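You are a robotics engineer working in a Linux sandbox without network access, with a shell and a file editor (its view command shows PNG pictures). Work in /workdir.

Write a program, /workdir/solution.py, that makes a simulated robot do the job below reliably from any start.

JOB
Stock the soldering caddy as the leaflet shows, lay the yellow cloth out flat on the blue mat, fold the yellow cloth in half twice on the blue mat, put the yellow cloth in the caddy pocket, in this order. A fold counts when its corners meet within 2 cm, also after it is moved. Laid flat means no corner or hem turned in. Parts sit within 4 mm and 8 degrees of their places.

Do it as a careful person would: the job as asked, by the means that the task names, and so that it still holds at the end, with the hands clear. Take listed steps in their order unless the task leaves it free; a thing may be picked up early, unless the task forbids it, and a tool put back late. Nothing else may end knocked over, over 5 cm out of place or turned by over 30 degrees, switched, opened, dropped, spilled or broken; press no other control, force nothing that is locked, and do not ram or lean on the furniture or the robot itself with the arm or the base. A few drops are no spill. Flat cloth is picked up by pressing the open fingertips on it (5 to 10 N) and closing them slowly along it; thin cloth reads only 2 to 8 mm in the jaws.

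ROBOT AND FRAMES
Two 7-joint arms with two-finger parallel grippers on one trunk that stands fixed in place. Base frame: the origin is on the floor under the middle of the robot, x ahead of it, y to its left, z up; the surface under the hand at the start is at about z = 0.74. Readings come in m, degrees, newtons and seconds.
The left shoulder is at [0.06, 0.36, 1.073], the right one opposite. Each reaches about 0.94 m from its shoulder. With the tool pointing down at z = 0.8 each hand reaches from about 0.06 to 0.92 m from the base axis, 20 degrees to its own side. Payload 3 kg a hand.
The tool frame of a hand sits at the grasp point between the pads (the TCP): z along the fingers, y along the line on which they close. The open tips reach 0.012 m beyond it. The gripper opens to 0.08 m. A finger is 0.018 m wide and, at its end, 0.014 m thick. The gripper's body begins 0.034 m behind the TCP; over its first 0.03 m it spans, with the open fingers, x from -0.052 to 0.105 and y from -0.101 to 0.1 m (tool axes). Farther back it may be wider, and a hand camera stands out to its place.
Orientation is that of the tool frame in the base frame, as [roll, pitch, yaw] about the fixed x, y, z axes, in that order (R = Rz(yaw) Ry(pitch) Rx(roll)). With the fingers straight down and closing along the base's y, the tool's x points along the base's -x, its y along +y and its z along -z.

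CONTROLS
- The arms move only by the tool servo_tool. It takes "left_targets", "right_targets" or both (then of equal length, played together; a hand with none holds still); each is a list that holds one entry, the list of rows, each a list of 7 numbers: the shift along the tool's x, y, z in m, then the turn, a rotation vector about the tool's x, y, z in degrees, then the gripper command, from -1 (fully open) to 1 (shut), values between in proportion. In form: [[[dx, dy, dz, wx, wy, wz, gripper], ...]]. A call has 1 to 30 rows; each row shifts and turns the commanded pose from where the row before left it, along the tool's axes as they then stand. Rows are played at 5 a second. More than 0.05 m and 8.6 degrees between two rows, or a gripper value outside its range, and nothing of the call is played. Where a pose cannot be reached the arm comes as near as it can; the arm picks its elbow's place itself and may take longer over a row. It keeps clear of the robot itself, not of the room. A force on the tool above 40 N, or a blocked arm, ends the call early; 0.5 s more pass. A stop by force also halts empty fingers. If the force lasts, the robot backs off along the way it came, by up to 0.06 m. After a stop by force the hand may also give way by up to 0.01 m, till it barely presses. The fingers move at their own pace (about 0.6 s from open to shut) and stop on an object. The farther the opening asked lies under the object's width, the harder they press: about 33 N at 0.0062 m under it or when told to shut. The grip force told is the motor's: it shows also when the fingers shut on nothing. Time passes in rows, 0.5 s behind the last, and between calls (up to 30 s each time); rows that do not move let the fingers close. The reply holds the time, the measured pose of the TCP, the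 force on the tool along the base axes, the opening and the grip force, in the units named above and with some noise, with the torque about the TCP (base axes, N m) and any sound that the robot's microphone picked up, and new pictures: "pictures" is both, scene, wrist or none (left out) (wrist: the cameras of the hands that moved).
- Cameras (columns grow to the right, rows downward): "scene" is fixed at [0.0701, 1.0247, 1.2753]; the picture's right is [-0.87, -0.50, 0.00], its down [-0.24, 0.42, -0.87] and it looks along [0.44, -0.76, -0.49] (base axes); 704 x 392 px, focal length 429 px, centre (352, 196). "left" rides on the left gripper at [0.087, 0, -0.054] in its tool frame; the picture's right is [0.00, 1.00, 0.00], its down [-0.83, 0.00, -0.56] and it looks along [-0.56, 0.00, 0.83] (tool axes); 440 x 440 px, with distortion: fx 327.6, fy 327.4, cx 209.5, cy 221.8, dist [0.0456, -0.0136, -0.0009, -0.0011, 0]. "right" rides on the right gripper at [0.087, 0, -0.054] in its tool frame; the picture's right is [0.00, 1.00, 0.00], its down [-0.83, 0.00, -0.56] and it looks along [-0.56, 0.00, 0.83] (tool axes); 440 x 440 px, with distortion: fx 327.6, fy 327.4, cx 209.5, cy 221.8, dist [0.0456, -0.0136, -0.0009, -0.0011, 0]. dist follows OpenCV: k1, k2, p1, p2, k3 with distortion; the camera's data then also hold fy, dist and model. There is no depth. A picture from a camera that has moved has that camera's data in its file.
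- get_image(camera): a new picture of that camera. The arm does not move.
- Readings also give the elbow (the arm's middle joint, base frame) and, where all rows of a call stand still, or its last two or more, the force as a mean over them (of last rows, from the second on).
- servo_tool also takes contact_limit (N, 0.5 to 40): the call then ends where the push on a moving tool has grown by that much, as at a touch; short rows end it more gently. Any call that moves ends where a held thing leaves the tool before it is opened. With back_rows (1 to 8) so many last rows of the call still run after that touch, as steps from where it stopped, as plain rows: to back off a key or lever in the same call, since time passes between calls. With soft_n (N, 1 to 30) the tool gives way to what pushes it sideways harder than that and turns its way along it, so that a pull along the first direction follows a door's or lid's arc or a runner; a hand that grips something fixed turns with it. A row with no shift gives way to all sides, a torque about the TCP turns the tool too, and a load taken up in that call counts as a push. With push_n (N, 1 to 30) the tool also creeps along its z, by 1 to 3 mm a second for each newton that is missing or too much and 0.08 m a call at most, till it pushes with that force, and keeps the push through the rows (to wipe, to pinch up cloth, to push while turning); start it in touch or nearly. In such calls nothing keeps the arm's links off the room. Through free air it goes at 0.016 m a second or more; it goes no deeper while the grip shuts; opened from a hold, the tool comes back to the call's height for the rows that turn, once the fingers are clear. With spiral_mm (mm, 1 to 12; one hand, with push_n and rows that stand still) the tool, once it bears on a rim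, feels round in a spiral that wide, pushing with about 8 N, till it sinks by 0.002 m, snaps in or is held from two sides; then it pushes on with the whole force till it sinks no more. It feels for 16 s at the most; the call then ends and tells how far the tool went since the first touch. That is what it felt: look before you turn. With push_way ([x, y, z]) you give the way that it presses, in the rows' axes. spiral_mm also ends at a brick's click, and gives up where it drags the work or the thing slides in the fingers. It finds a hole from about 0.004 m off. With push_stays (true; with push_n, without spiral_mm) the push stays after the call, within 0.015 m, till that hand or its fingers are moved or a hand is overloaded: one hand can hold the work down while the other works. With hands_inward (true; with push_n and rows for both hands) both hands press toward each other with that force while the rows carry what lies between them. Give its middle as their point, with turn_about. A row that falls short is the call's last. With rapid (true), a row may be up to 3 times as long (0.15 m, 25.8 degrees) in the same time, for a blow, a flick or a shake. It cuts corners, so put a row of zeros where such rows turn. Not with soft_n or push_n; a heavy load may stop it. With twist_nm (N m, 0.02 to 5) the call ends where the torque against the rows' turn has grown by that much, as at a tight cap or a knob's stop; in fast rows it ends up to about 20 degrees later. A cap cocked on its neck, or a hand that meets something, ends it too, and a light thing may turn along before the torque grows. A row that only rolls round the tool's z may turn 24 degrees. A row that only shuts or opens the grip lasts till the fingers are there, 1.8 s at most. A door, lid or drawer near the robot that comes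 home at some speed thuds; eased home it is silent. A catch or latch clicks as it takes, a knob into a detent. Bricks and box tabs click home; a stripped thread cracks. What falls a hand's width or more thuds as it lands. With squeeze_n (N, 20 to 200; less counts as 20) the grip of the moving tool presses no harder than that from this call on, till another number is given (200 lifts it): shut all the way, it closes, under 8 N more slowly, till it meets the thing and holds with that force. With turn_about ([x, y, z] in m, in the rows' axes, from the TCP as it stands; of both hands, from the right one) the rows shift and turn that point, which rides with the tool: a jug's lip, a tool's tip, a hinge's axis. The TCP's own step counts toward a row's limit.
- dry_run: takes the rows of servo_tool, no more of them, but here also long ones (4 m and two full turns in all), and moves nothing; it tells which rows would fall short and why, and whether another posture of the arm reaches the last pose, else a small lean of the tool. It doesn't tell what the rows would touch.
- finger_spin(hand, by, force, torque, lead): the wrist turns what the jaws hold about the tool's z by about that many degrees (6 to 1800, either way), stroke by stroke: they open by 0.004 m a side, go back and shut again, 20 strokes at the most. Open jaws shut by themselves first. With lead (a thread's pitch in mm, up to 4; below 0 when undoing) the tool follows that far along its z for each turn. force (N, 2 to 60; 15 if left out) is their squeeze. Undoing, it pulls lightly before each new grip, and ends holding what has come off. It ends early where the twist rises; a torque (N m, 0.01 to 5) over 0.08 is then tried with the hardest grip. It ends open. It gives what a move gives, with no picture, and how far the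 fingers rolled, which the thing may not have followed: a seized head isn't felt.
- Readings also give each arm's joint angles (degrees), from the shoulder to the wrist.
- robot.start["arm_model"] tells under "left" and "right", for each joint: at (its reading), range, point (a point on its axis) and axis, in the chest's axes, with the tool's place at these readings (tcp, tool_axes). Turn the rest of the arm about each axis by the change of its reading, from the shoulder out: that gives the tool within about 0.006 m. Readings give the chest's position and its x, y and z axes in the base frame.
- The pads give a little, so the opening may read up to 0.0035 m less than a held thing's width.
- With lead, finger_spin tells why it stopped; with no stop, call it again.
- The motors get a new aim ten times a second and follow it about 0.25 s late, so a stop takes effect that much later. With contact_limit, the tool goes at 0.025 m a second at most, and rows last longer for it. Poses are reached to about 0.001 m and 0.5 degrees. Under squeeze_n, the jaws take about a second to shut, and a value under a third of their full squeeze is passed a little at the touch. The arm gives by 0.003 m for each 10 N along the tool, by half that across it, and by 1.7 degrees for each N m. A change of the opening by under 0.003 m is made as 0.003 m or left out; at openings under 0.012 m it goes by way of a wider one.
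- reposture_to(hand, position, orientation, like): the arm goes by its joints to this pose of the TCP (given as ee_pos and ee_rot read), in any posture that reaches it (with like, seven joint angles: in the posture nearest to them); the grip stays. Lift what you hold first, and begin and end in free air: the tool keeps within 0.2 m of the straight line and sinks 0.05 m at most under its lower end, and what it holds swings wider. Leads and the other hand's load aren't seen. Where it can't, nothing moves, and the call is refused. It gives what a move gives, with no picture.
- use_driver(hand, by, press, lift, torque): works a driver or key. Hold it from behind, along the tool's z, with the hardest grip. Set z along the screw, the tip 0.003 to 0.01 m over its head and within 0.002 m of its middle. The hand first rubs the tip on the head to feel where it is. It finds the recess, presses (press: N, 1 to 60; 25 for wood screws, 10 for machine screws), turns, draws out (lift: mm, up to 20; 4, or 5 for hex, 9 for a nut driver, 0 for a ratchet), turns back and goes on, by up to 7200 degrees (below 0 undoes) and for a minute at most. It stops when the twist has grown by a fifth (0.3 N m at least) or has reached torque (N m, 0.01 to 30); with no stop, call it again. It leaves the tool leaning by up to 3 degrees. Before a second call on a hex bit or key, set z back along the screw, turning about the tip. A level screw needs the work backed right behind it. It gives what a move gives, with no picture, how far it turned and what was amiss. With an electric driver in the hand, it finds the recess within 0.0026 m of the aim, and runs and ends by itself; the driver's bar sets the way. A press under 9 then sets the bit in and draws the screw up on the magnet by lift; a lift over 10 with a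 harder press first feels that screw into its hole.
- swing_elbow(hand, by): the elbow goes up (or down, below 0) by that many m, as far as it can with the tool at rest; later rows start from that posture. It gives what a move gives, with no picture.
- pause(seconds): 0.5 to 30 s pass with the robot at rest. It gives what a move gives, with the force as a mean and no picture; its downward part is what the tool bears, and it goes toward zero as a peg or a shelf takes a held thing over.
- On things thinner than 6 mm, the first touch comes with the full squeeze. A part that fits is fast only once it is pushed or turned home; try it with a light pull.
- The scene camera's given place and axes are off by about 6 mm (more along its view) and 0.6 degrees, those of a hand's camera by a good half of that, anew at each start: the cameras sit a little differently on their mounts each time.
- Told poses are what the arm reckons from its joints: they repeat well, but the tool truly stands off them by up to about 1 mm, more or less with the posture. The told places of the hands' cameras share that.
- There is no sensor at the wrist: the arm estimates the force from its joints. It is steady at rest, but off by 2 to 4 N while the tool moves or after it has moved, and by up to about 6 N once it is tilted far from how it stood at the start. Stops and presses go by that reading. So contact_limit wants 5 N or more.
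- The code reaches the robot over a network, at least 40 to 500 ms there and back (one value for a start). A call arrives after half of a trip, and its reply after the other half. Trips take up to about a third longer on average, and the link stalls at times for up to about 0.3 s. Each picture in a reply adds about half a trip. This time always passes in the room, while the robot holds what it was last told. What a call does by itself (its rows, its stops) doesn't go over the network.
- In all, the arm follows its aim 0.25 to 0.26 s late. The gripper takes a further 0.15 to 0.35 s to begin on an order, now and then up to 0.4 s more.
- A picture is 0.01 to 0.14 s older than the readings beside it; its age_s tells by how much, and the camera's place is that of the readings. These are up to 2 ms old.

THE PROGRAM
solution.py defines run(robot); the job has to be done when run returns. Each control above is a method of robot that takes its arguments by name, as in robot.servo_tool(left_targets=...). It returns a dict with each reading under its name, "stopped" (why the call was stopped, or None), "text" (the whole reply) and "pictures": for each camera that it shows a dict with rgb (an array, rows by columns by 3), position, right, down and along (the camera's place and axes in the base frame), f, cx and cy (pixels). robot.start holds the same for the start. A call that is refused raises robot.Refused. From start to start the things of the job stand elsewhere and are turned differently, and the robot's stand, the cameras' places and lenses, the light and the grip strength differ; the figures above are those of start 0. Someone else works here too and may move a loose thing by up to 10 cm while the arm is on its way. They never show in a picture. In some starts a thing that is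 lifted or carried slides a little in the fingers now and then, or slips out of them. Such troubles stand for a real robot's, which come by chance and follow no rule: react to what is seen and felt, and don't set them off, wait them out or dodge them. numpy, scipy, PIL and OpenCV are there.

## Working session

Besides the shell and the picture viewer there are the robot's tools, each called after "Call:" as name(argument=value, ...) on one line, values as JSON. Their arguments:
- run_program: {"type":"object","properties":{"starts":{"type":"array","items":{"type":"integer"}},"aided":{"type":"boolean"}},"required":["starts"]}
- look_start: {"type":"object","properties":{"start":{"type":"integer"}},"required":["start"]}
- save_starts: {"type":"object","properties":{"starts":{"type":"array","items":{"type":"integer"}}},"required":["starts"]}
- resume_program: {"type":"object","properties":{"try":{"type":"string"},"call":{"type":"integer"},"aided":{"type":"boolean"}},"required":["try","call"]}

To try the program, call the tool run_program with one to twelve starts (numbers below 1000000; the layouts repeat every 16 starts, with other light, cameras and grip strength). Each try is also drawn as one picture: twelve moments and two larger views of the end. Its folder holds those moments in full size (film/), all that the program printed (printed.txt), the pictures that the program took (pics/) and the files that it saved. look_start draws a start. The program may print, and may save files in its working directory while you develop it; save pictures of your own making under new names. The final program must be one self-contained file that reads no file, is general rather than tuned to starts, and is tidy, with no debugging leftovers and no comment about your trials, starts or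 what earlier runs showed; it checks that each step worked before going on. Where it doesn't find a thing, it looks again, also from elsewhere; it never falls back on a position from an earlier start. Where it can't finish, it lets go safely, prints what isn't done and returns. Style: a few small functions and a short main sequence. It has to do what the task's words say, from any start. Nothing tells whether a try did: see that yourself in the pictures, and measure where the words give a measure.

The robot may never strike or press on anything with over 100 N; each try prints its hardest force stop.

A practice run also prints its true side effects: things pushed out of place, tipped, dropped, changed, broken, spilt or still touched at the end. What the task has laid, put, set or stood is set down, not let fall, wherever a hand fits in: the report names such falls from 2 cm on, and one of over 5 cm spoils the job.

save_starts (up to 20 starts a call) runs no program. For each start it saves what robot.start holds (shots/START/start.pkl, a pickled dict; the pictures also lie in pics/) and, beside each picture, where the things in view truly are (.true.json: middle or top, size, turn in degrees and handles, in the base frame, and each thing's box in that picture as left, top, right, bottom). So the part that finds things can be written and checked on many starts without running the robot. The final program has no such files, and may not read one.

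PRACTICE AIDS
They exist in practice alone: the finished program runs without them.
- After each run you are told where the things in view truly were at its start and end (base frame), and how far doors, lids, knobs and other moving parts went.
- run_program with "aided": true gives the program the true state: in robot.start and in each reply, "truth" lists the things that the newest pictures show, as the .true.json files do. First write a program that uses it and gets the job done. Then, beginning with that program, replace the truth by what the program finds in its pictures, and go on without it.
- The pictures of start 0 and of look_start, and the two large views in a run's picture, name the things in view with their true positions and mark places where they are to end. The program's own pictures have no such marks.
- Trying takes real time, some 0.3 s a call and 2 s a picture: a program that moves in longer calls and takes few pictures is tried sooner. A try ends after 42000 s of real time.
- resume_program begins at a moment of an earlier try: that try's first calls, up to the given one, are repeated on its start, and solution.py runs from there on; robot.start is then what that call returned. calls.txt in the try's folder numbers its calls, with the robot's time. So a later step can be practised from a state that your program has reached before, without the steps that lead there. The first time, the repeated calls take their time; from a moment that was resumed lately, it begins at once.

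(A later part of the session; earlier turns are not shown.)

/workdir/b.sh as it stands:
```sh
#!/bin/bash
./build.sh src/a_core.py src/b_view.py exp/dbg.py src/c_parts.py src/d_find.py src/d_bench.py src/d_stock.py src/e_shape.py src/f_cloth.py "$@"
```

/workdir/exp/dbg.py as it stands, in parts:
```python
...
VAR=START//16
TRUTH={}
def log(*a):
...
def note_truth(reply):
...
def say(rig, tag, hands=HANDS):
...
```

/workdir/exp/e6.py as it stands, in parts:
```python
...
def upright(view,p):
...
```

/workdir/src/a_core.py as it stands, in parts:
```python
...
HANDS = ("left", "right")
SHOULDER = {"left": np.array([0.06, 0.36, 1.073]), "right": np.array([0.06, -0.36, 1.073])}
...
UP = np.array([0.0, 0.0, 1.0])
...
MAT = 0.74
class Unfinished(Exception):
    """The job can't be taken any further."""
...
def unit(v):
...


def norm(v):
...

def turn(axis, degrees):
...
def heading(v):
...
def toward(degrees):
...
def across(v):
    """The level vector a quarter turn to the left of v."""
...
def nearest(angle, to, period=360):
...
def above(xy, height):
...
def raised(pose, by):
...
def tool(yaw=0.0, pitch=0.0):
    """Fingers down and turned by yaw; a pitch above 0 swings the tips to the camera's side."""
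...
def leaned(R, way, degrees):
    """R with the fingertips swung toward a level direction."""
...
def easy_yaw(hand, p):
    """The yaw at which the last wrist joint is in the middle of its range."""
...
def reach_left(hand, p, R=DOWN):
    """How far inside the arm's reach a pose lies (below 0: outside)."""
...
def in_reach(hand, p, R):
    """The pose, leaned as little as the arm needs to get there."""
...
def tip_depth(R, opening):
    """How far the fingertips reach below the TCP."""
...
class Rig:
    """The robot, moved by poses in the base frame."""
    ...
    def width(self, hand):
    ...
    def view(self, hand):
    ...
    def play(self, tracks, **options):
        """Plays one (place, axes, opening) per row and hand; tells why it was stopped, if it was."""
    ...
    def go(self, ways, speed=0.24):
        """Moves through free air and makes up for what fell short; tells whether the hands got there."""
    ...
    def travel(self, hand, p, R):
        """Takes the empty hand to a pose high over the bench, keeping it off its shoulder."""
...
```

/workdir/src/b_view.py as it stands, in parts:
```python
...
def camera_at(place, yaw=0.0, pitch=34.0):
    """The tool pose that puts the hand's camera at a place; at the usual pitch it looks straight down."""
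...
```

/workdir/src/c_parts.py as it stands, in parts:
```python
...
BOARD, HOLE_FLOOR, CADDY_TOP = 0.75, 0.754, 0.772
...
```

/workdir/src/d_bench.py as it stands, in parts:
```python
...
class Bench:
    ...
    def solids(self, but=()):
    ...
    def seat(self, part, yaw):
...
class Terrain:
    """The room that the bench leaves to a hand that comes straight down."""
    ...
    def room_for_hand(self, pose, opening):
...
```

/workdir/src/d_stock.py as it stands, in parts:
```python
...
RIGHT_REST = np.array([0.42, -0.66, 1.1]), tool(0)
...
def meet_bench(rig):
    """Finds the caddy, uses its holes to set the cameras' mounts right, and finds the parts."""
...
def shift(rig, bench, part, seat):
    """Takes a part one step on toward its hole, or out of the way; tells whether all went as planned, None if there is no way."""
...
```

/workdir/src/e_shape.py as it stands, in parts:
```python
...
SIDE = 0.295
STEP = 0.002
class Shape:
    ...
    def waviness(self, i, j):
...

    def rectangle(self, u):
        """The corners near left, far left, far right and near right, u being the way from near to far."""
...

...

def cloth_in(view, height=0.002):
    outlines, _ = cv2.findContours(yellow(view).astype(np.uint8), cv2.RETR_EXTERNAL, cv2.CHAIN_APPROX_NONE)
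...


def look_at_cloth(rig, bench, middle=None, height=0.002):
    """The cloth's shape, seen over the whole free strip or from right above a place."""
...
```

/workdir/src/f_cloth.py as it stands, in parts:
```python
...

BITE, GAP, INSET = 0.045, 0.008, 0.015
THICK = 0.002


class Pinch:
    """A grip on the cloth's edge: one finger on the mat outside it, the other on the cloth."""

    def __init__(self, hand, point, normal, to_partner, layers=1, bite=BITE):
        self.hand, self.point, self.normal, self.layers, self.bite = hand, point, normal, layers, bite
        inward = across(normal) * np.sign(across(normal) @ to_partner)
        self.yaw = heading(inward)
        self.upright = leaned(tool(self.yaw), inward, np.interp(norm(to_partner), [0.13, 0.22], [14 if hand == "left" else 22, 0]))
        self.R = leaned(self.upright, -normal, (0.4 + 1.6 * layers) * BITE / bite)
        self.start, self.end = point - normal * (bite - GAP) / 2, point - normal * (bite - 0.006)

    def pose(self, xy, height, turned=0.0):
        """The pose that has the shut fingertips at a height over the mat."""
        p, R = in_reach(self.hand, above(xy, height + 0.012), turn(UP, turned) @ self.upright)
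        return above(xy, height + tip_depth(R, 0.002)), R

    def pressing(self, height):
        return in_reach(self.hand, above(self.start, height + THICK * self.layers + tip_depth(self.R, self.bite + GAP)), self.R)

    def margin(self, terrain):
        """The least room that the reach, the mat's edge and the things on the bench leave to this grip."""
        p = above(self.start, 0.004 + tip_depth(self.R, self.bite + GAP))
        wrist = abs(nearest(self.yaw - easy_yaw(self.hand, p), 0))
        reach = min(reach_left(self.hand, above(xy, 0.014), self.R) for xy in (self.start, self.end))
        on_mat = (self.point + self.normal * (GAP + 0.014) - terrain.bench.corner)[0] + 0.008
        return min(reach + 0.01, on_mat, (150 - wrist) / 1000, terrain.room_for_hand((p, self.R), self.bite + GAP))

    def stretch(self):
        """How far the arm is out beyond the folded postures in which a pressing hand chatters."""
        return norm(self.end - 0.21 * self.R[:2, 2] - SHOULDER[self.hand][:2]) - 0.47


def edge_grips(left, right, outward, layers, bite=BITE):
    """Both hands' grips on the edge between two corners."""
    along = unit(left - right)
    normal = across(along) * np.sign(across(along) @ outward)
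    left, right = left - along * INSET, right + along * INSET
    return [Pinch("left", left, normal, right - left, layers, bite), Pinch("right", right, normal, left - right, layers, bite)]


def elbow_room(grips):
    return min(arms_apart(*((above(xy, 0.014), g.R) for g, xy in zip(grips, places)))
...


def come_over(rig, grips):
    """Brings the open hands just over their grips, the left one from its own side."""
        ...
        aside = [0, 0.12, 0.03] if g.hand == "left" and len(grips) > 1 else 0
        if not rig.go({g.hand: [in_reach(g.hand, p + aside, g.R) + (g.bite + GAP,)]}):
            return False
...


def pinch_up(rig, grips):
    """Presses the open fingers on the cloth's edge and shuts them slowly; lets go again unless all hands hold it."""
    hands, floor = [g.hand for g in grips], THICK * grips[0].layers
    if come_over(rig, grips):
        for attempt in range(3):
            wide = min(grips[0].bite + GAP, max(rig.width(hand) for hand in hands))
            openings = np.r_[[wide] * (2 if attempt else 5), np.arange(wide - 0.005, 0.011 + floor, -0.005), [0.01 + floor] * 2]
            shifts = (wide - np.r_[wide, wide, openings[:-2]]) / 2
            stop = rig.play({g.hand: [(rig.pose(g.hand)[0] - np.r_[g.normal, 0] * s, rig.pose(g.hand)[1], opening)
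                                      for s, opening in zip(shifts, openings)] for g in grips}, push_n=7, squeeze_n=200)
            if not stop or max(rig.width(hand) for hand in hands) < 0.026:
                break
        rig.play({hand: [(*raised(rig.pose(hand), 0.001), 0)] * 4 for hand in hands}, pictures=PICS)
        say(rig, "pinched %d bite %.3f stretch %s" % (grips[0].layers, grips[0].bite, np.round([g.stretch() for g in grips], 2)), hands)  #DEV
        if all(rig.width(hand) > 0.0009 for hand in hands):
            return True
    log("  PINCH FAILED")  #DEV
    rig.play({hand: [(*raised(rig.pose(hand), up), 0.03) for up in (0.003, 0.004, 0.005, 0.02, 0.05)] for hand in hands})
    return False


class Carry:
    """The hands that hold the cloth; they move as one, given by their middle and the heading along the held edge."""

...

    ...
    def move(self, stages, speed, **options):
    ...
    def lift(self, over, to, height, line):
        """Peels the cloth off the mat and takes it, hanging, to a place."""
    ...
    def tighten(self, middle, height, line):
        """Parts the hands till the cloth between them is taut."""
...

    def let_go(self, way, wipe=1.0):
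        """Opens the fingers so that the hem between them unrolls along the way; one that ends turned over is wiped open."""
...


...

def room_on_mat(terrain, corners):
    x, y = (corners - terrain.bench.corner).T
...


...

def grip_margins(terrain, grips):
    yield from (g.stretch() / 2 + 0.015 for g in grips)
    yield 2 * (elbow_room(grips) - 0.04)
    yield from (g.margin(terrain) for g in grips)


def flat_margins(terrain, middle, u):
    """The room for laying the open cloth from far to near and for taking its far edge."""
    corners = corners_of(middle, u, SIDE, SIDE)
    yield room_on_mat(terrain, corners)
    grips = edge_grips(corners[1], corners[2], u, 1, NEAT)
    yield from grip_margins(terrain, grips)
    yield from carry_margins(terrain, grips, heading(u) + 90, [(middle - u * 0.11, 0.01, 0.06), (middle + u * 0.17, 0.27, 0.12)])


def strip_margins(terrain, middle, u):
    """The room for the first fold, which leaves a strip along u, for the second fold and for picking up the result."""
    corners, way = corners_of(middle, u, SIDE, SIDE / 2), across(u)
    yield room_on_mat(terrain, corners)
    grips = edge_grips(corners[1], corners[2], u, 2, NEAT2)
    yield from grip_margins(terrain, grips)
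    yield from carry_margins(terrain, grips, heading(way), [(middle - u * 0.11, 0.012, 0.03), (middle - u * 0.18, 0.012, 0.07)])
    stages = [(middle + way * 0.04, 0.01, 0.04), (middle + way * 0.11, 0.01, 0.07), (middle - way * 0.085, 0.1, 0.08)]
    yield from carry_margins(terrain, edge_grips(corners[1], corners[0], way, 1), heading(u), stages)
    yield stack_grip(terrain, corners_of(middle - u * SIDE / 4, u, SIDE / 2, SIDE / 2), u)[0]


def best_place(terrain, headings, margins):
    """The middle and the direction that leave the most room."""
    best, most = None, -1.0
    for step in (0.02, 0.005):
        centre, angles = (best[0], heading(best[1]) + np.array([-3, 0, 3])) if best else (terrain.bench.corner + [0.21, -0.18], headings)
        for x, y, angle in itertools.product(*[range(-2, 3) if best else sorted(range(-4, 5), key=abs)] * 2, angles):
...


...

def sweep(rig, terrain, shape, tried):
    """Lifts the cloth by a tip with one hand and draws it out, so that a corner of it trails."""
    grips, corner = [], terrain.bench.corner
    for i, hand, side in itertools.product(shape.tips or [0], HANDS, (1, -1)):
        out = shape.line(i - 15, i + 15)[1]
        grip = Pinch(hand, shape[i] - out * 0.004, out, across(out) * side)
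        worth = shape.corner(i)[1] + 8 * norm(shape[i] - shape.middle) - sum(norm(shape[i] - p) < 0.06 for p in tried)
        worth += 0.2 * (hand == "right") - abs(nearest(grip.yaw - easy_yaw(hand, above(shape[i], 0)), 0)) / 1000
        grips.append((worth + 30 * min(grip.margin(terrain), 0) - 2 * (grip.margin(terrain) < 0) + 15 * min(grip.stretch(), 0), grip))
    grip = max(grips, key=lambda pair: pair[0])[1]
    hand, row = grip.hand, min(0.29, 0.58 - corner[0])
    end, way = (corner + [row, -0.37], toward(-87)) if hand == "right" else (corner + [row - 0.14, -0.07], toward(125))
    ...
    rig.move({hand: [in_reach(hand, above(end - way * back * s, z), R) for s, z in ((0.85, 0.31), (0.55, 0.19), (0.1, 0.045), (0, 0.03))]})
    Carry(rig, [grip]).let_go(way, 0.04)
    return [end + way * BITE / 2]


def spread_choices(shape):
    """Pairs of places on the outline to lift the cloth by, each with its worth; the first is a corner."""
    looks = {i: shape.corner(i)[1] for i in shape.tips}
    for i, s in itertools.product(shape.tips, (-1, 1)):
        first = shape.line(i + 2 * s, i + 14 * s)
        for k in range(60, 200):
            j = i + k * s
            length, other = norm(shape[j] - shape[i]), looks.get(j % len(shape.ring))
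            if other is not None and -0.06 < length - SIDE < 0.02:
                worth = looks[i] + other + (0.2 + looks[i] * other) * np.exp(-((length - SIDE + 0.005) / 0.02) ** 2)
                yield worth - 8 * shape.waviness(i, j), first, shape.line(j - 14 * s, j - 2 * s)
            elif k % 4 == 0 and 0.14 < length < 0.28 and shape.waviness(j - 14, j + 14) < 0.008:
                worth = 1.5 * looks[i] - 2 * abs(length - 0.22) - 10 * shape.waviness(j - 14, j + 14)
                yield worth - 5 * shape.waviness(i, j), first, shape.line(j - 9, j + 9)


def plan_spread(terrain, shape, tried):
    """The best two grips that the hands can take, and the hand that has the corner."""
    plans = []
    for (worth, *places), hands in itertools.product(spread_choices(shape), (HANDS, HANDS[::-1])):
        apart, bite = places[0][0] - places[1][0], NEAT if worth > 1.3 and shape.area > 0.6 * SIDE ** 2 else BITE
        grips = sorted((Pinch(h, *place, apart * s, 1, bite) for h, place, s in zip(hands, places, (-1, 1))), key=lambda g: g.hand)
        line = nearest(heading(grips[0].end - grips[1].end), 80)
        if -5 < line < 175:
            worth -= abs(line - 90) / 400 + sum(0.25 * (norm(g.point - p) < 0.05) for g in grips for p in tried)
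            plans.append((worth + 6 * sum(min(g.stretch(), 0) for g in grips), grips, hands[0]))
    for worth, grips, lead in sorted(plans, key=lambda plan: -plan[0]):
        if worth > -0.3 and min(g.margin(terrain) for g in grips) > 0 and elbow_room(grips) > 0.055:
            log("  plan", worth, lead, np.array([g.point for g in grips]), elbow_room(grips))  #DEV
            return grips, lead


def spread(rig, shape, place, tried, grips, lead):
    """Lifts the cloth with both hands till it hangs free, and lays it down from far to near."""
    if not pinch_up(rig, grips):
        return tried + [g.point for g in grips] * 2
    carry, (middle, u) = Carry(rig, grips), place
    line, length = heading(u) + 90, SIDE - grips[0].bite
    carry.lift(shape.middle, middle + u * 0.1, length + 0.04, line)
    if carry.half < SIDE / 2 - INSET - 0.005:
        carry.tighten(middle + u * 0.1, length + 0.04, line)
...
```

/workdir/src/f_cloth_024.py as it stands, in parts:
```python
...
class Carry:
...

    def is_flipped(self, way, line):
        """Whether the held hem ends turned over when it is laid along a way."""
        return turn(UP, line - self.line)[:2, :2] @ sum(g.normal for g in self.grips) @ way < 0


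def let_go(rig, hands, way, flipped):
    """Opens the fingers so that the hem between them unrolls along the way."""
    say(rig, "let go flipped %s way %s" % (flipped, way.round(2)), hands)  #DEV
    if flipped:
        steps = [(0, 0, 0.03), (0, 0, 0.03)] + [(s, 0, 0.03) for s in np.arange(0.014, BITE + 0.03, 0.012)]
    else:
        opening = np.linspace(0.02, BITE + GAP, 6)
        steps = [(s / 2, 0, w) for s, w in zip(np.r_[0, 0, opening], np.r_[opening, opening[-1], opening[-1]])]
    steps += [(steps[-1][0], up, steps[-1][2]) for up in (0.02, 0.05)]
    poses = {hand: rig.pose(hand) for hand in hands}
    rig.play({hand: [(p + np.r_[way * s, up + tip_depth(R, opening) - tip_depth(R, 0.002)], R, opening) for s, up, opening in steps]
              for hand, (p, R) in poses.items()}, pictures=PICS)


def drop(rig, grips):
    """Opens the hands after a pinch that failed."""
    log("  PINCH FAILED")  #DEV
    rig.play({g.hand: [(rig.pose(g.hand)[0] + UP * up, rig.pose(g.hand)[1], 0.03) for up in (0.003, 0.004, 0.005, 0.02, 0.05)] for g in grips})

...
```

```bash
cd /workdir && for s in 450 454 483 491; do echo == $s; grep -E "^  EST|^nudged" runs/028_start$s/log.txt | head -7 | sed -E 's/ lower err.*//; s/ rel .*//; s/ t [0-9.]+ real.*//' | cut -c1-130; done; grep -n "def meet_bench" -A32 src/d_stock.py; grep -n "RIGHT_REST" src/*.py | head -3
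```

```text
== 450
  EST [0.006, -0.009] true along [-0.021, -0.031] lateral [0.002, -0.01]
nudged [ 0.42  -0.115] by [ 0.007 -0.032]
  EST [0.005, -0.029] true along [-0.023, 0.001] lateral [0.005, 0.005]
nudged [ 0.596 -0.019] by [ 0.016 -0.017]
  EST [-0.024, -0.024] true along [-0.002, -0.005] lateral [-0.003, -0.002]
  EST [0.051, 0.047] true along -0.048 lateral 0.003
nudged [ 0.396 -0.17 ] by [0.04  0.026]
== 454
  EST [-0.013, 0.004] true along [-0.011, -0.016] lateral [0.015, 0.0]
nudged [ 0.486 -0.219] by [0.017 0.008]
  EST [-0.021, 0.001] true along [0.006, -0.021] lateral [0.002, -0.007]
nudged [ 0.382 -0.384] by [ 0.015 -0.017]
  EST [-0.023, -0.013] true along [0.007, -0.014] lateral [0.003, -0.005]
nudged [ 0.387 -0.39 ] by [ 0.01  -0.011]
  EST [-0.024, -0.021] true along [0.007, -0.01] lateral [0.004, -0.003]
== 483
  EST [0.039, -0.038] true along [-0.03, 0.026] lateral [0.024, -0.003]
nudged [ 0.451 -0.156] by [ 0.038 -0.001]
  EST [-0.058, -0.086] true along [0.018, 0.013] lateral [-0.007, -0.02]
nudged [ 0.38  -0.327] by [-0.023 -0.007]
  EST [-0.035, -0.024] true along [0.02, 0.012] lateral [0.004, -0.005]
nudged [ 0.503 -0.173] by [-0.013  0.016]
  EST [-0.031, -0.026] true along [-0.002, 0.012] lateral [0.003, -0.004]
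== 491
  EST [-0.005, -0.033] true along [0.027, -0.01] lateral [0.011, -0.017]
nudged [ 0.561 -0.128] by [-0.012  0.026]
  EST [-0.021, -0.033] true along [0.006, -0.017] lateral [0.004, -0.015]
nudged [ 0.397 -0.241] by [ 0.002 -0.023]
  EST [-0.01, 0.013] true along [0.004, -0.026] lateral [0.016, -0.006]
nudged [ 0.382 -0.242] by [ 0.015 -0.022]
  EST [-0.028, -0.029] true along [0.001, -0.002] lateral [0.026, 0.004]
30:def meet_bench(rig):
31-    """Finds the caddy, uses its holes to set the cameras' mounts right, and finds the parts."""
32-    parts = leaflet_parts()
33-    rig.lift(HANDS, 0.3)
34-    rig.travel("right", *RIGHT_REST)
35-    for place in ((0.4, 0.25, 1.17), (0.4, 0.05, 1.17), (0.4, 0.5, 1.17), (0.48, 0.25, 1.12), (0.3, 0.25, 1.2)):
36-        rig.go({"left": [(*camera_at(np.array(place), 0, 18), 0.08)]})
37-        views = [rig.view("left")]
38-        caddy = find_caddy(views[0], parts)
39-        if caddy:
40-            break
41-    else:
42-        raise Unfinished("the caddy was not found")
43-    for yaw in SIDES[0]:
44-        rig.go({"left": [(above(caddy[0], 0.17), tool(yaw))]})
45-        views.append(rig.view("left"))
46-    views += look_around(rig, caddy, SIDES[0])
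47-    caddy, rig.mount["left"] = fit_caddy(views[1:], parts, caddy, np.zeros(6), np.r_[0.01, 0.01, 0.0002, 0, 0, 0.05, MOUNT], (14, 8, 4, 2, 2))
48-    log("caddy", caddy[0], heading(caddy[1][:, 0]), rig.mount["left"])  #DEV
49-    views[0].aim(rig.mount["left"])
50-    bench = Bench(caddy, parts, views[-3:])
51-    survey(bench, [bench.note(view) for view in views][-3:])
52-    set_right_camera(rig, parts, caddy)
53-    return bench
54-
55-
56-def shows(view, part, others):
57-    """The share of the part's upper body that has its colour in a picture; nan if it can't be seen there."""
58-    spots = np.array([(x, y, part.shoulder - z) for x in (-0.004, 0.004) for y in (-0.004, 0.004) for z in (0.002, 0.008)])
59-    return np.mean(sample(likeness(view, part, others), view.pixels(placed(spots, part.pose)), np.nan))
60-
61-
62-def survey(bench, views):
src/d_stock.py:4:RIGHT_REST = np.array([0.42, -0.66, 1.1]), tool(0)
src/d_stock.py:27:    rig.travel("right", *RIGHT_REST)
src/d_stock.py:34:    rig.travel("right", *RIGHT_REST)
```

```bash
cd /workdir && cp src/f_cloth.py src/f_cloth_028.py && cp src/e_shape.py src/e_shape_028.py && python3 - <<'E'
s=open('src/e_shape.py').read()
a=s.index('    def rectangle(self, u):'); b=s.index('def cloth_in(')
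s=s[:a]+'''    def frame(self, u):
        """The rectangle that the hems lie on: its middle, its direction nearest to u, and its size along and across that."""
        def misfit(x):
            return (abs((self.ring - x[:2]) @ np.c_[toward(x[2]), across(toward(x[2]))]) - x[3:] / 2).max(1)

        angle = nearest(cv2.minAreaRect(np.float32(self.ring * 1000))[2], heading(u), 90)
        x = np.r_[self.middle, angle, np.ptp(self.ring @ np.c_[toward(angle), across(toward(angle))], axis=0) - 0.005]
        for scale in (0.004, 0.0015):
            x = least_squares(misfit, x, loss="cauchy", f_scale=scale, x_scale=[1, 1, 400, 1, 1]).x
        return x[:2], toward(x[2]), x[3:]

    def flaw(self):
        """How much (m) a hem or a corner lacks at worst, if the cloth is to lie flat."""
        middle, u, size = self.frame(toward(0))
        missing = [norm(self.ring - corner).min() for corner in corners_of(middle, u, *size)]
        dent = (size / 2 - abs((self.ring - middle) @ np.c_[u, across(u)])).min(1).max()
        log("  flat?", round(self.area / SIDE ** 2, 3), size, np.round(missing, 3), dent)  #DEV
        return max(*missing, *abs(size - SIDE), 0.75 * dent, (1 - self.area / SIDE ** 2) * 0.22)

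    def edge(self, start, way):
        """Where the outline lies from a place in the cloth, going one way."""
        ahead = (abs((self.ring - start) @ across(way)) < 0.035) & ((self.ring - start) @ way > 0)
        return start + way * np.percentile((self.ring[ahead] - start) @ way, 40)


def corners_of(middle, u, deep, wide):
    """Near left, far left, far right and near right."""
    return np.array([middle + u * deep / 2 * a + across(u) * wide / 2 * b for a, b in ((-1, 1), (1, 1), (1, -1), (-1, -1))])


'''+s[b:]
open('src/e_shape.py','w').write(s)

s=open('src/f_cloth.py').read()
s=s.replace('BITE, GAP, INSET = 0.045, 0.008, 0.015\nTHICK = 0.002','BITE, GAP, INSET = 0.045, 0.008, 0.042\nTHICK, LEAD = 0.002, 0.009')
a=s.index('class Pinch:'); b=s.index('def elbow_room(')
s=s[:a]+'''class Pinch:
    """A grip on the cloth's edge: one finger on the mat outside it, the other on the cloth."""

    wide, calm = BITE + GAP, -0.2

    def __init__(self, hand, point, normal, to_partner, layers=1):
        self.hand, self.point, self.normal, self.layers = hand, point, normal, layers
        inward = across(normal) * np.sign(across(normal) @ to_partner)
        self.yaw = heading(inward)
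        self.upright = leaned(tool(self.yaw), inward, np.interp(norm(to_partner), [0.13, 0.22], [14 if hand == "left" else 22, 0]))
        self.R = leaned(self.upright, -normal, 0.4 + 1.6 * layers)
        self.start, self.end = point - normal * (BITE - GAP) / 2, point - normal * (BITE - 0.006)

    def pose(self, xy, height, turned=0.0):
        """The pose that has the shut fingertips at a height over the mat."""
        p, R = in_reach(self.hand, above(xy, height + 0.012), turn(UP, turned) @ self.upright)
        return above(xy, height + tip_depth(R, 0.002)), R

    def pressing(self, height):
        return in_reach(self.hand, above(self.start, height + THICK * self.layers + tip_depth(self.R, self.wide)), self.R)

    def margin(self, terrain):
        """The least room that the reach, the mat's edge and the things on the bench leave to this grip."""
        p = above(self.start, 0.004 + tip_depth(self.R, self.wide))
        wrist = abs(nearest(self.yaw - easy_yaw(self.hand, p), 0))
        reach = min(reach_left(self.hand, above(xy, 0.014), self.R) for xy in (self.start, self.end))
        on_mat = (self.point + self.normal * (GAP + 0.014) - terrain.bench.corner)[0] + 0.008
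        return min(reach + 0.01, on_mat, (150 - wrist) / 1000, self.stretch() - self.calm, terrain.room_for_hand((p, self.R), self.wide))

    def stretch(self):
        """How far the arm is out beyond the folded postures in which a pressing hand chatters."""
        return norm(self.end - 0.21 * self.R[:2, 2] - SHOULDER[self.hand][:2]) - 0.47


class Ridge(Pinch):
    """A grip with both fingers on the cloth, which rises between them along the line to the other hand."""

    calm = 0.025

    def __init__(self, hand, point, to_partner, layers, leans):
        super().__init__(hand, point, across(unit(to_partner)), to_partner, layers)
        self.start = self.end = point
        for lean in leans:
            self.R = self.upright = leaned(tool(self.yaw), to_partner, lean)
            if self.stretch() > 0.06:
                break


def edge_grips(left, right, outward):
    """Both hands' grips on the edge between two corners."""
    along = unit(left - right)
    left, right = left - along * INSET, right + along * INSET
    return [Pinch("left", left, outward, right - left), Pinch("right", right, outward, left - right)]


def sheet_grips(middle, u, wide):
    """Both ends of the open cloth's middle line; the half ahead is left a little longer."""
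    left, right = (middle - u * LEAD / 2 + across(u) * side * (wide / 2 - 0.018) for side in (1, -1))
    return [Ridge("left", left, right - left, 1, [0]), Ridge("right", right, left - right, 1, [0, 8, 15, 22])]


def strip_grips(hem, spine):
    """Both ends of the strip's middle line; the left fingers bear on the hem of the lower layer."""
    way = unit(spine - hem)
    left, right = hem + way * 0.008, spine - way * 0.01
    return [Ridge("left", left, right - left, 1, [18]), Ridge("right", right, left - right, 2, [22])]


'''+s[b:]
s=s.replace('g.bite + GAP,)','g.wide,)')
a=s.index('def pinch_up('); b=s.index('class Carry:')
s=s[:a]+'''def pinch_up(rig, grips):
    """Presses the open fingers on the cloth and shuts them slowly; lets go again unless all hands hold it."""
    hands, least = [g.hand for g in grips], 0.01 + THICK * grips[-1].layers
    if come_over(rig, grips):
        for attempt in range(3):
            wide = min(grips[0].wide, max(rig.width(hand) for hand in hands))
            openings = np.r_[[wide] * 6, np.arange(wide - 0.0045, least + 0.001, -0.0045), [least] * 2]
            shifts = (wide - np.r_[wide, wide, openings[:-2]]) / 2
            stop = rig.play({g.hand: [(rig.pose(g.hand)[0] + np.r_[unit(g.end - g.start), 0] * s, rig.pose(g.hand)[1], opening)
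                                      for s, opening in zip(shifts, openings)] for g in grips}, push_n=7, squeeze_n=200)
            if not stop or max(rig.width(hand) for hand in hands) < 0.02:
                break
        rig.play({hand: [(*raised(rig.pose(hand), 0.001), 0)] * 4 for hand in hands}, pictures=PICS)
        say(rig, "pinched %s %d stretch %s" % (type(grips[0]).__name__, grips[-1].layers, np.round([g.stretch() for g in grips], 2)), hands)  #DEV
        if all(rig.width(hand) > 0.0009 for hand in hands):
            return True
    log("  PINCH FAILED")  #DEV
    rig.play({hand: [(*raised(rig.pose(hand), up), 0.03) for up in (0.003, 0.004, 0.005, 0.02, 0.05)] for hand in hands})
    return False


'''+s[b:]
a=s.index('    def let_go(self'); b=s.index('def room_on_mat(')
s=s[:a]+'''    def is_flipped(self, way, line):
        """Whether cloth that is laid along a way comes to lie the other side up."""
        return toward(heading(self.grips[0].normal) + line - self.line) @ way < 0

    def let_go(self, way, flipped, wide=BITE + GAP):
        """Opens the fingers so that the cloth between them unrolls along the way; a hem that is turned over is wiped open."""
        if flipped:
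            steps = [(0, 0, 0.03), (0, 0, 0.03)] + [(s, 0, 0.03) for s in np.arange(0.014, wide + 0.022, 0.012)]
        else:
            opening = np.linspace(0.02, wide, 5)
            steps = [(s / 2, 0, w) for s, w in zip(np.r_[0, 0, opening], np.r_[opening, wide, wide])]
        steps += [(steps[-1][0], up, steps[-1][2]) for up in (0.02, 0.05)]
        tracks = {hand: [] for hand in self.hands}
        for hand, (s, up, opening) in itertools.product(self.hands, steps):
            p, R = self.rig.pose(hand)
            q, S = in_reach(hand, p + np.r_[way * s, up], R)
            tracks[hand].append((q + UP * (tip_depth(S, opening) - tip_depth(R, 0.002)), S, opening))
        self.rig.play(tracks, pictures=PICS)


# ---------------------------------------------------------------- the cloth: where to lay it

'''+s[b:]
a=s.index('def grip_margins('); b=s.index('def best_place(')
s=s[:a]+'''def grip_margins(terrain, grips):
    yield from (g.stretch() - g.calm for g in grips)
    yield 2 * (elbow_room(grips) - 0.04)
    yield from (g.margin(terrain) for g in grips)


def flat_margins(terrain, middle, u):
    """The room for laying the open cloth, for taking its far edge and for taking its middle line."""
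    corners = corners_of(middle, u, SIDE, SIDE)
    yield room_on_mat(terrain, corners)
    yield from grip_margins(terrain, sheet_grips(middle, u, SIDE))
    grips = edge_grips(corners[1], corners[2], u)
    yield from grip_margins(terrain, grips)
    yield from carry_margins(terrain, grips, heading(u) + 90, [(middle - u * 0.11, 0.01, 0.06), (middle + u * 0.17, 0.27, 0.12)])


def strip_margins(terrain, middle, u):
    """The room for the first fold, which leaves a strip along u with its spine on the right, and for the second."""
    hem, spine = (middle + across(u) * side * SIDE / 4 for side in (1, -1))
    yield room_on_mat(terrain, corners_of(middle, u, SIDE, SIDE / 2))
    grips = strip_grips(hem, spine)
    yield from grip_margins(terrain, grips)
    yield from carry_margins(terrain, grips, heading(u) + 90, [(middle - u * 0.05, 0.15, 0.06), (middle + u * 0.14, 0.012, 0.03)])
    yield from carry_margins(terrain, sheet_grips(middle, u, SIDE), heading(u), [(hem, 0.13, 0.05), (spine, 0.01, 0.04)])
    yield stack_grip(middle + u * SIDE / 2, u).margin(terrain)


def stack_grip(spine, u):
    return Pinch("right", spine, u, across(u), 4)


'''+s[b:]
a=s.index('def sweep('); b=s.index('    grip = max(grips, key')
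s=s[:a]+'''def sweep(rig, terrain, shape, tried):
    """Lifts the cloth with one hand, beside a tip so that no corner is creased, and draws it out till a corner trails."""
    grips, corner, steps = [], terrain.bench.corner, int(INSET / STEP)
    for i, s, hand, side in itertools.product(shape.tips or [0], (1, -1), HANDS, (1, -1)):
        j = i + s * steps
        grip = Pinch(hand, shape[j], shape.line(j - 10, j + 10)[1], across(shape.line(j - 10, j + 10)[1]) * side)
        worth = shape.corner(i)[1] + 8 * norm(shape[j] - shape.middle) - sum(norm(shape[j] - p) < 0.06 for p in tried)
        worth += 0.2 * (hand == "right") - abs(nearest(grip.yaw - easy_yaw(hand, above(shape[j], 0)), 0)) / 1000
        worth -= 20 * shape.waviness(j - 12, j + 12)
        grips.append((worth + 30 * min(grip.margin(terrain), 0) - 2 * (grip.margin(terrain) < 0) + 4 * min(grip.stretch(), 0), grip))
'''+s[b:]
s=s.replace('    Carry(rig, [grip]).let_go(way, 0.04)','    Carry(rig, [grip]).let_go(way, R[:2, 1] @ way * (grip.upright[:2, 1] @ grip.normal) < 0, 0.03)')
a=s.index('def spread_choices(')
s=s[:a]+'''def spread_choices(shape):
    """Pairs of places on the outline to lift the cloth by, each with its worth; the first is beside a corner."""
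    looks, steps = {i: shape.corner(i)[1] for i in shape.tips}, int(INSET / STEP)
    for i, s in itertools.product(shape.tips, (-1, 1)):
        first = shape.line(i + s * (steps - 9), i + s * (steps + 9))
        for k in range(80, 200):
            j = i + k * s
            length, other = norm(shape[j] - shape[i]), looks.get(j % len(shape.ring))
            if other is not None and -0.06 < length - SIDE < 0.02:
                worth = looks[i] + other + (0.2 + looks[i] * other) * np.exp(-((length - SIDE + 0.005) / 0.02) ** 2)
                yield worth - 8 * shape.waviness(i, j), first, shape.line(j - s * (steps + 9), j - s * (steps - 9))
            elif k % 4 == 0 and 0.17 < length < 0.28 and shape.waviness(j - 18, j + 18) < 0.011:
                worth = 1.5 * looks[i] - 2 * abs(length - 0.23) - 10 * shape.waviness(j - 18, j + 18)
                yield worth - 5 * shape.waviness(i, j), first, shape.line(j - 9, j + 9)


def plan_spread(terrain, shape, tried):
    """The best two grips that the hands can take, and the hand that has the corner."""
    plans = []
    for (worth, *places), hands in itertools.product(spread_choices(shape), (HANDS, HANDS[::-1])):
        apart = places[0][0] - places[1][0]
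        grips = sorted((Pinch(h, *place, apart * s) for h, place, s in zip(hands, places, (-1, 1))), key=lambda g: g.hand)
        line = nearest(heading(grips[0].end - grips[1].end), 80)
        if -5 < line < 175:
            worth -= abs(line - 90) / 400 + sum(0.25 * (norm(g.point - p) < 0.05) for g in grips for p in tried)
            plans.append((worth + 2 * sum(min(g.stretch(), 0) for g in grips), grips, hands[0]))
    for worth, grips, lead in sorted(plans, key=lambda plan: -plan[0]):
        if worth > -0.3 and min(g.margin(terrain) for g in grips) > 0 and elbow_room(grips) > 0.055:
            log("  plan", worth, lead, np.array([g.point for g in grips]), elbow_room(grips))  #DEV
            return grips, lead


def spread(rig, shape, place, tried, grips, lead):
    """Lifts the cloth with both hands till it hangs free, and lays it down, from far to near as a rule."""
    if not pinch_up(rig, grips):
        return tried + [g.point for g in grips] * 2
    carry, (middle, u) = Carry(rig, grips), place
    line, length = heading(u) + 90, SIDE - BITE
    way = u if SAME and shape.area > 0.75 * SIDE ** 2 and carry.is_flipped(-u, line) else -u
    carry.lift(shape.middle, middle - way * 0.1, length + 0.04, line)
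    if carry.half < SIDE / 2 - INSET - 0.005:
        carry.tighten(middle - way * 0.1, length + 0.04, line)
    rest = max(SIDE / 2 - INSET - carry.half - 0.005, 0)
    end = middle + way * (length - SIDE / 2) + toward(line) * (rest if lead == "left" else -rest)
    length += min(rest, 0.025)
    carry.lay(end - way * length, way, length, length - 0.045, line)
    carry.move([(end, 0.005, line)], 0.1)
    log("  laid flipped", carry.is_flipped(way, line), "way", way)  #DEV
    carry.let_go(way, carry.is_flipped(way, line))
    return [rig.pose(hand)[0][:2] for hand in HANDS]


def lay_flat(rig, terrain):
    """Works the cloth open step by step; gives the grips on its middle line once it lies flat."""
    tried, place, allowed = [], best_place(terrain, range(0, 31, 5), flat_margins), 0.012
    for attempt in range(TRIES):
        shape = look_at_cloth(rig, terrain.bench)
        if shape.flaw() < allowed + 0.006:
            shape = look_at_cloth(rig, terrain.bench, shape.middle)
            middle, u, size = shape.frame(place[1])
            grips = sheet_grips(middle, u, size[1])
            log("  ridge margins", middle - terrain.bench.corner, heading(u), np.round(list(grip_margins(terrain, grips)), 3))  #DEV
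            if shape.flaw() < allowed and min(grip_margins(terrain, grips)) > -0.005:
                return grips
            allowed += 0.004
        plan = shape.area > 0.3 * SIDE ** 2 and plan_spread(terrain, shape, tried)
        tried = spread(rig, shape, place, tried, *plan) if plan else sweep(rig, terrain, shape, tried)
    raise Unfinished("the cloth could not be laid flat")


# ---------------------------------------------------------------- the cloth: folding it

def drape(rig, grips, hem, way):
    """Lifts the cloth by a ridge till its halves hang together, and lays them down along a way."""
    carry, length, line = Carry(rig, grips), (SIDE - grips[0].wide) / 2, nearest(heading(way) + 90, 80, 180)
    carry.lift(carry.start, hem - way * 0.06, length + 0.01, line)
    gaps("hanging")  #DEV
    carry.lay(hem - way * 0.01, way, length, length - 0.04, line, 0, 0.04)
    carry.move([(hem + way * (length + 0.002), 0.004 * grips[-1].layers + 0.004, line)], 0.08, pictures=PICS)
    gaps("down")  #DEV
    carry.let_go(way, False, 0.045)


def nudge(rig, terrain, place, shift, layers):
    """Presses the left fingertips on the top layer and slides it."""
    poses = [in_reach("left", above(place, 0.02), tool(yaw)) for yaw in easy_yaw("left", above(place, 0)) + np.array([0, -45, 45, -90, 90])]
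    R = max(poses, key=lambda pose: min(terrain.room_for_hand(pose, 0), 0.02 + abs(shift).max()))[1]
    p, count = above(place, THICK * layers + tip_depth(R, 0)), int(norm(shift) / 0.004) + 1
    rig.travel("right", *RIGHT_REST)
    if rig.go({"left": [(p + UP * up, R, 0) for up in (0.14, 0.04, 0.015, 0.008, 0.004)]}):
        p = rig.pose("left")[0]
        rig.play({"left": [(p + np.r_[shift, 0] * s, R, 0) for s in np.clip(np.arange(-4, count + 3) / count, 0, 1)]}, push_n=5)
        say(rig, "nudged %s by %s" % (place.round(3), shift.round(3)), ["left"])  #DEV
    rig.move({"left": [raised(rig.pose("left"), up) for up in (0.004, 0.012, 0.06)]})


def into_pocket(rig, terrain, shape, grip):
    """Lifts the folded cloth by its spine and lays it into the pocket from near to far."""
    carry, way = Carry(rig, [grip]), toward(0)
    length, floor = SIDE / 2 - BITE, HOLE_FLOOR - MAT
    hem = terrain.bench.pocket - way * (SIDE / 4 + 0.005) - [0, 0.008]
    carry.lift(shape.middle, hem - way * 0.01, length + 0.06, 90)
    gaps("carried")  #DEV
    carry.lay(hem + way * 0.015, way, length, length - 0.05, 90, floor, 0.025)
    carry.move([(hem + way * length, floor + 0.012, 90)], 0.08, pictures=PICS)
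    log("  pocket room", terrain.room_for_hand(rig.pose(grip.hand), 0.03))  #DEV
    carry.let_go(way, False, 0.04)
'''
open('src/f_cloth.py','w').write(s)
E
cat >> exp/dbg.py <<'E'
def true(): return np.array(TRUTH['yellow cloth']['own_corners'])
def gaps(tag):
    if 'yellow cloth' not in TRUTH: return
    c=true(); t=TRUTH['yellow cloth']; log(tag,'gaps',(np.sort([norm(c[i]-c[j]) for i in range(4) for j in range(i)])*1000).round().astype(int),'xy',(c[:,:2]*1000).round().astype(int),'z',((c[:,2]-MAT)*1000).round().astype(int),'top',round((t['top_z']-MAT)*1000),'open',t['lies_open'])
E
cat > exp/e22.py <<'E'
PICS='wrist'; TRIES=9
SAME=VAR%2; INSET=[.04,.055][(VAR//2)%2]
def run(robot):
    rig=Rig(robot); note_truth(robot.start); log('VARIANT',SAME,INSET)
    try: chain(rig)
    except Unfinished as why: print('UNFINISHED',why)
    say(rig,'END')
def chain(rig):
    bench=meet_bench(rig)
    for p in bench.parts: p.pose=bench.seat(p,90)
    look_at_cloth(rig,bench); bench.free=ndimage.minimum_filter1d(bench.free,25); terrain=Terrain(bench,bench.solids())
    log('SETUP',START,(bench.caddy[0].round(4).tolist(),rig.mount['left'].round(4).tolist(),rig.mount['right'].round(4).tolist()))
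    grips=lay_flat(rig,terrain); log('FLAT',rig.now['t']); gaps('FLAT')
    m=(grips[0].point+grips[1].point)/2; v=unit(grips[0].point-grips[1].point); u=-across(v); c=true()[:,:2]
    order=[int(np.argmax((c-m)@(a*u+b*v))) for a,b in ((-1,1),(1,1),(1,-1),(-1,-1))]; log('  corners rel',((c[order]-m)@np.c_[u,v]*1000).round())
    middle,u=best_place(terrain,range(30,61,5),strip_margins); v=across(u)
    if not pinch_up(rig,grips): return
    gaps('ridge'); drape(rig,grips,middle+v*SIDE/4,-v)
    for k in range(4):
        shape=look_at_cloth(rig,bench,middle,.004); gaps('ONCE'); middle,u,size=shape.frame(u); v=across(u); c=true()[order,:2]
        g=(c[[1,2]]-c[[0,3]])@np.c_[v,u]; log('  lower-top',(g*1000).round(),'size',size,'rel',((c-middle)@np.c_[v,u]*1000).round())
        err=g-[LEAD,0]; i=int(np.argmax(abs(err[:,0])))
        if k==3 or abs(err[i,0])<.0055 or abs(err).max()>.06: break
        both=err[0,0]*err[1,0]>0 and abs(err[1-i,0])>.004; d=err[:,0].mean() if both else err[i,0]
        nudge(rig,terrain,middle+v*.03*np.sign(d)+u*(0 if both else .1*(1-2*i)),v*d,2)
    if abs(g).max()>.035: return
    grips=strip_grips(shape.edge(middle,v),shape.edge(middle,-v)); log('  strip margins',np.round(list(grip_margins(terrain,grips)),3),[g.point for g in grips])
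    come_over(rig,grips); rig.view('left'); rig.view('right')
    if not pinch_up(rig,grips): return
    gaps('ridge2'); drape(rig,grips,middle,u)
    shape=look_at_cloth(rig,bench,middle+u*.07,.006); gaps('TWICE'); middle,u,size=shape.frame(u); c=true()[order,:2]; log('  size',size,'rel T1 L1 L2 T2',((c[[0,1,2,3]]-middle)@np.c_[u,across(u)]*1000).round())
    grip=stack_grip(shape.edge(middle,u),u); log('  stack',grip.margin(terrain))
    if not pinch_up(rig,[grip]): return
    gaps('stack'); into_pocket(rig,terrain,shape,grip)
    rig.lift(HANDS,.16)
    rig.travel('right',*in_reach('right',*camera_at(above(bench.pocket-[0,.06],.36),70,22))); rig.view('right'); gaps('POCKET')
E
sed -i '/^def true()/d; /^def gaps(tag)/,+1d' exp/res.py; ./b.sh exp/e22.py; cat t_place.py t_smoke.py; cat fake.py | head -50
```

```text
1635 solution.py
from off import *
import time
S.log=lambda *a: print(*[np.round(x,3).tolist() if isinstance(x,np.ndarray) else x for x in a])
S.NEAT,S.NEAT2,S.DIAGONAL=.07,.06,int(sys.argv[1]); ims=[]
for run in sorted(glob.glob('runs/024_*')):
    s=int(run.split('start')[1]); T=start_truth(s); bc=T['caddy board']['centre']; c=(np.array([bc[0],bc[1]+.035,.772]),np.eye(3))
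    f=[f for f in pics(run)[1:] if (v:=view(f)).at[2]>1.15 and v.R[2,2]<-.85][0]; v=wview(f)
    b=S.Bench(c,S.leaflet_parts(),[v]); b.grey=np.array([90.,90,90]); b.note(v)
    for p in b.parts: p.pose=b.seat(p,90)
    t=time.time(); ter=S.Terrain(b,b.solids()); print(s%16,b.corner,'%.1f'%(time.time()-t))
    a=S.best_place(ter,range(0,21,5),S.flat_margins); d=S.best_place(ter,range(20,71,10),S.strip_margins); print('%.1f'%(time.time()-t))
    im=cv2.applyColorMap(np.uint8(np.clip((b.heights(b.solids())-.74)*2500,0,255)),cv2.COLORMAP_JET)
    for cs in (S.corners_of(*a,S.SIDE,S.SIDE),S.corners_of(*d,S.SIDE,S.SIDE/2)): cv2.polylines(im,[np.int32(b.cells(cs)[:,::-1])],True,(255,255,255))
    ims.append(im[::-1,::-1][20:340,230:])
grid(ims,3)
# smoke test of the cloth chain with a synthetic cloth
from fake import *
L=int(sys.argv[1]); S.NEAT,S.NEAT2,S.DIAGONAL=(.07,.06,1) if L%2 else (.045,.045,0)
T=start_truth(L); bc=T['caddy board']['centre']; c=(np.array([bc[0],bc[1]+.035,.772]),np.eye(3)); C=np.array(bc[:2])-[.185,.25]
W={'poly':C+[.2,-.2]+np.array([[0,.06],[.07,0],[.02,-.08],[-.06,-.03]])}
def setc(poly,own): W['poly']=poly; S.TRUTH['yellow cloth']={'own_corners':np.c_[own,[.745]*4].tolist(),'lies_open':1,'top_z':.75}
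class F(Fake):
    def get_image(s,camera):
        p=np.array(s.n[camera+'_ee_pos']); R=Ro.from_euler('xyz',s.n[camera+'_ee_rot'],degrees=True).as_matrix()
        d=dict(position=p+R@S.LENS,right=R@[0,1,0],down=R@[-.829,0,-.559],along=R@[-.559,0,.829],f=327.,cx=215.,cy=220.,rgb=np.zeros((440,440,3),np.uint8)+np.uint8([60,100,140]))
        v=S.View(d,np.zeros(6)); cv2.fillPoly(d['rgb'],[np.int32(v.pixels(np.c_[W['poly'],[.744]*len(W['poly'])])*16)],(220,180,10),shift=4); cv2.fillPoly(d['rgb'],[np.int32(v.pixels(np.array([[C[0]+.41,C[1]+y,.74] for y in (-.12,.3)]+[[C[0]+.7,C[1]+y,.74] for y in (.3,-.12)])))],(220,220,220))
        return {'pictures':{camera:d}}
r=F(L,[]); del r.start['truth']; r.n.pop('truth'); setc(W['poly'],W['poly'])
def mb(rig):
    b=S.Bench(c,S.leaflet_parts(),[rig.view('left')]); b.grey=np.array([90.,90,90])
    fc=S.fit_caddy; S.set_right_camera(rig,b.parts,c); rig.mount['right']*=0; return b
S.meet_bench=mb
def wrap(name,after,before=None):
    f=getattr(S,name)
    def g(*a):
        if before: before(*a)
        x=f(*a); after(*a); return x
    setattr(S,name,g)
wrap('sweep',lambda *a: setc(C+[.2,-.2]+np.array([[.1,.14],[.1,-.14],[-.1,-.05],[-.12,.14]]),W['poly']))
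wrap('spread',lambda rig,sh,place,*a: setc(*[S.corners_of(*place,.295,.295)]*2))
def strip(rig,sh,g,place,top=0):
    k=S.corners_of(*place,.295,.15); setc(k,np.array([k[1],k[1]-S.across(place[1])*.02,k[0]-S.across(place[1])*.01,k[0]])); W['place']=place
wrap('fold_in_air',strip,strip)
def twice(carry,corners,way,angles):
    if len(angles)>7: m,u=W['place']; k=S.corners_of(m-u*.074,u,.15,.15); setc(k,np.array([k[0]+u*.01,k[0]+u*.01,k[0],k[0]]))
wrap('turn_over',twice)
S.run(r); print(r.calls,r.n['t']); print('\n'.join(l[:170] for l in open('/tmp/off/log.txt').read().split('\n') if 'state' not in l and 'close' not in l and 'flat?' not in l)[-4500:])
# smoke test: a robot that only integrates rows and hands out saved pictures
from off import *
import pickle
from scipy.spatial.transform import Rotation as Ro
class Fake:
    class Refused(Exception): pass
    def __init__(s,start,files):
        s.start=pickle.load(open(f'/workdir/shots/{start%16}/start.pkl','rb')); s.start['truth']=list(start_truth(start).values()); s.n=dict(s.start); s.files=list(files); s.calls=0
    def servo_tool(s,**k):
        s.calls+=1; n=dict(s.n)
        for h in('left','right'):
            if h+'_targets' in k:
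                rows=k[h+'_targets'][0]; assert 1<=len(rows)<=30,len(rows)
                p=np.array(n[h+'_ee_pos']); R=Ro.from_euler('xyz',n[h+'_ee_rot'],degrees=True)
                for r in rows:
                    assert np.linalg.norm(r[:3])<=.05 and np.linalg.norm(r[3:6])<=8.6,r
                    p=p+R.apply(r[:3]); R=R*Ro.from_rotvec(r[3:6],degrees=True); assert p[2]>.750,p
                n[h+'_ee_pos']=p.round(4).tolist(); n[h+'_ee_rot']=R.as_euler('xyz',degrees=True).round(2).tolist(); n[h+'_grip_width']=max(.002,(1-r[6])*.04)
        if 'left_targets' in k and 'right_targets' in k: assert len(k['left_targets'][0])==len(k['right_targets'][0])
        n['text']=''; n['t']=round(n['t']+len(rows)/5+.7,1); s.n=n; return n
    def reposture_to(s,**k): return s.n
    def dry_run(s,**k): return {'text':'every row is in reach'}
    def get_image(s,camera):
        if s.n[camera+'_ee_pos'][2]>1.1 and len(s.files)>1 or not hasattr(s,'f'): s.f=s.files.pop(0)
        return {'pictures':{camera:shot(s.f)}}
if __name__=='__main__':
    r=Fake(49,[f'runs/010_start49/pics/{k:03d}_right.png' for k in (80,89,97,97,97)])
    S.corner_below=lambda rig,hand,way,outward: rig.pose(hand)[0][:2]+way*.07+outward*.018
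    S.note_truth(r.start); S.run(r); print(r.calls,r.n['t']); print(open('/tmp/off/log.txt').read()[-1500:])
```

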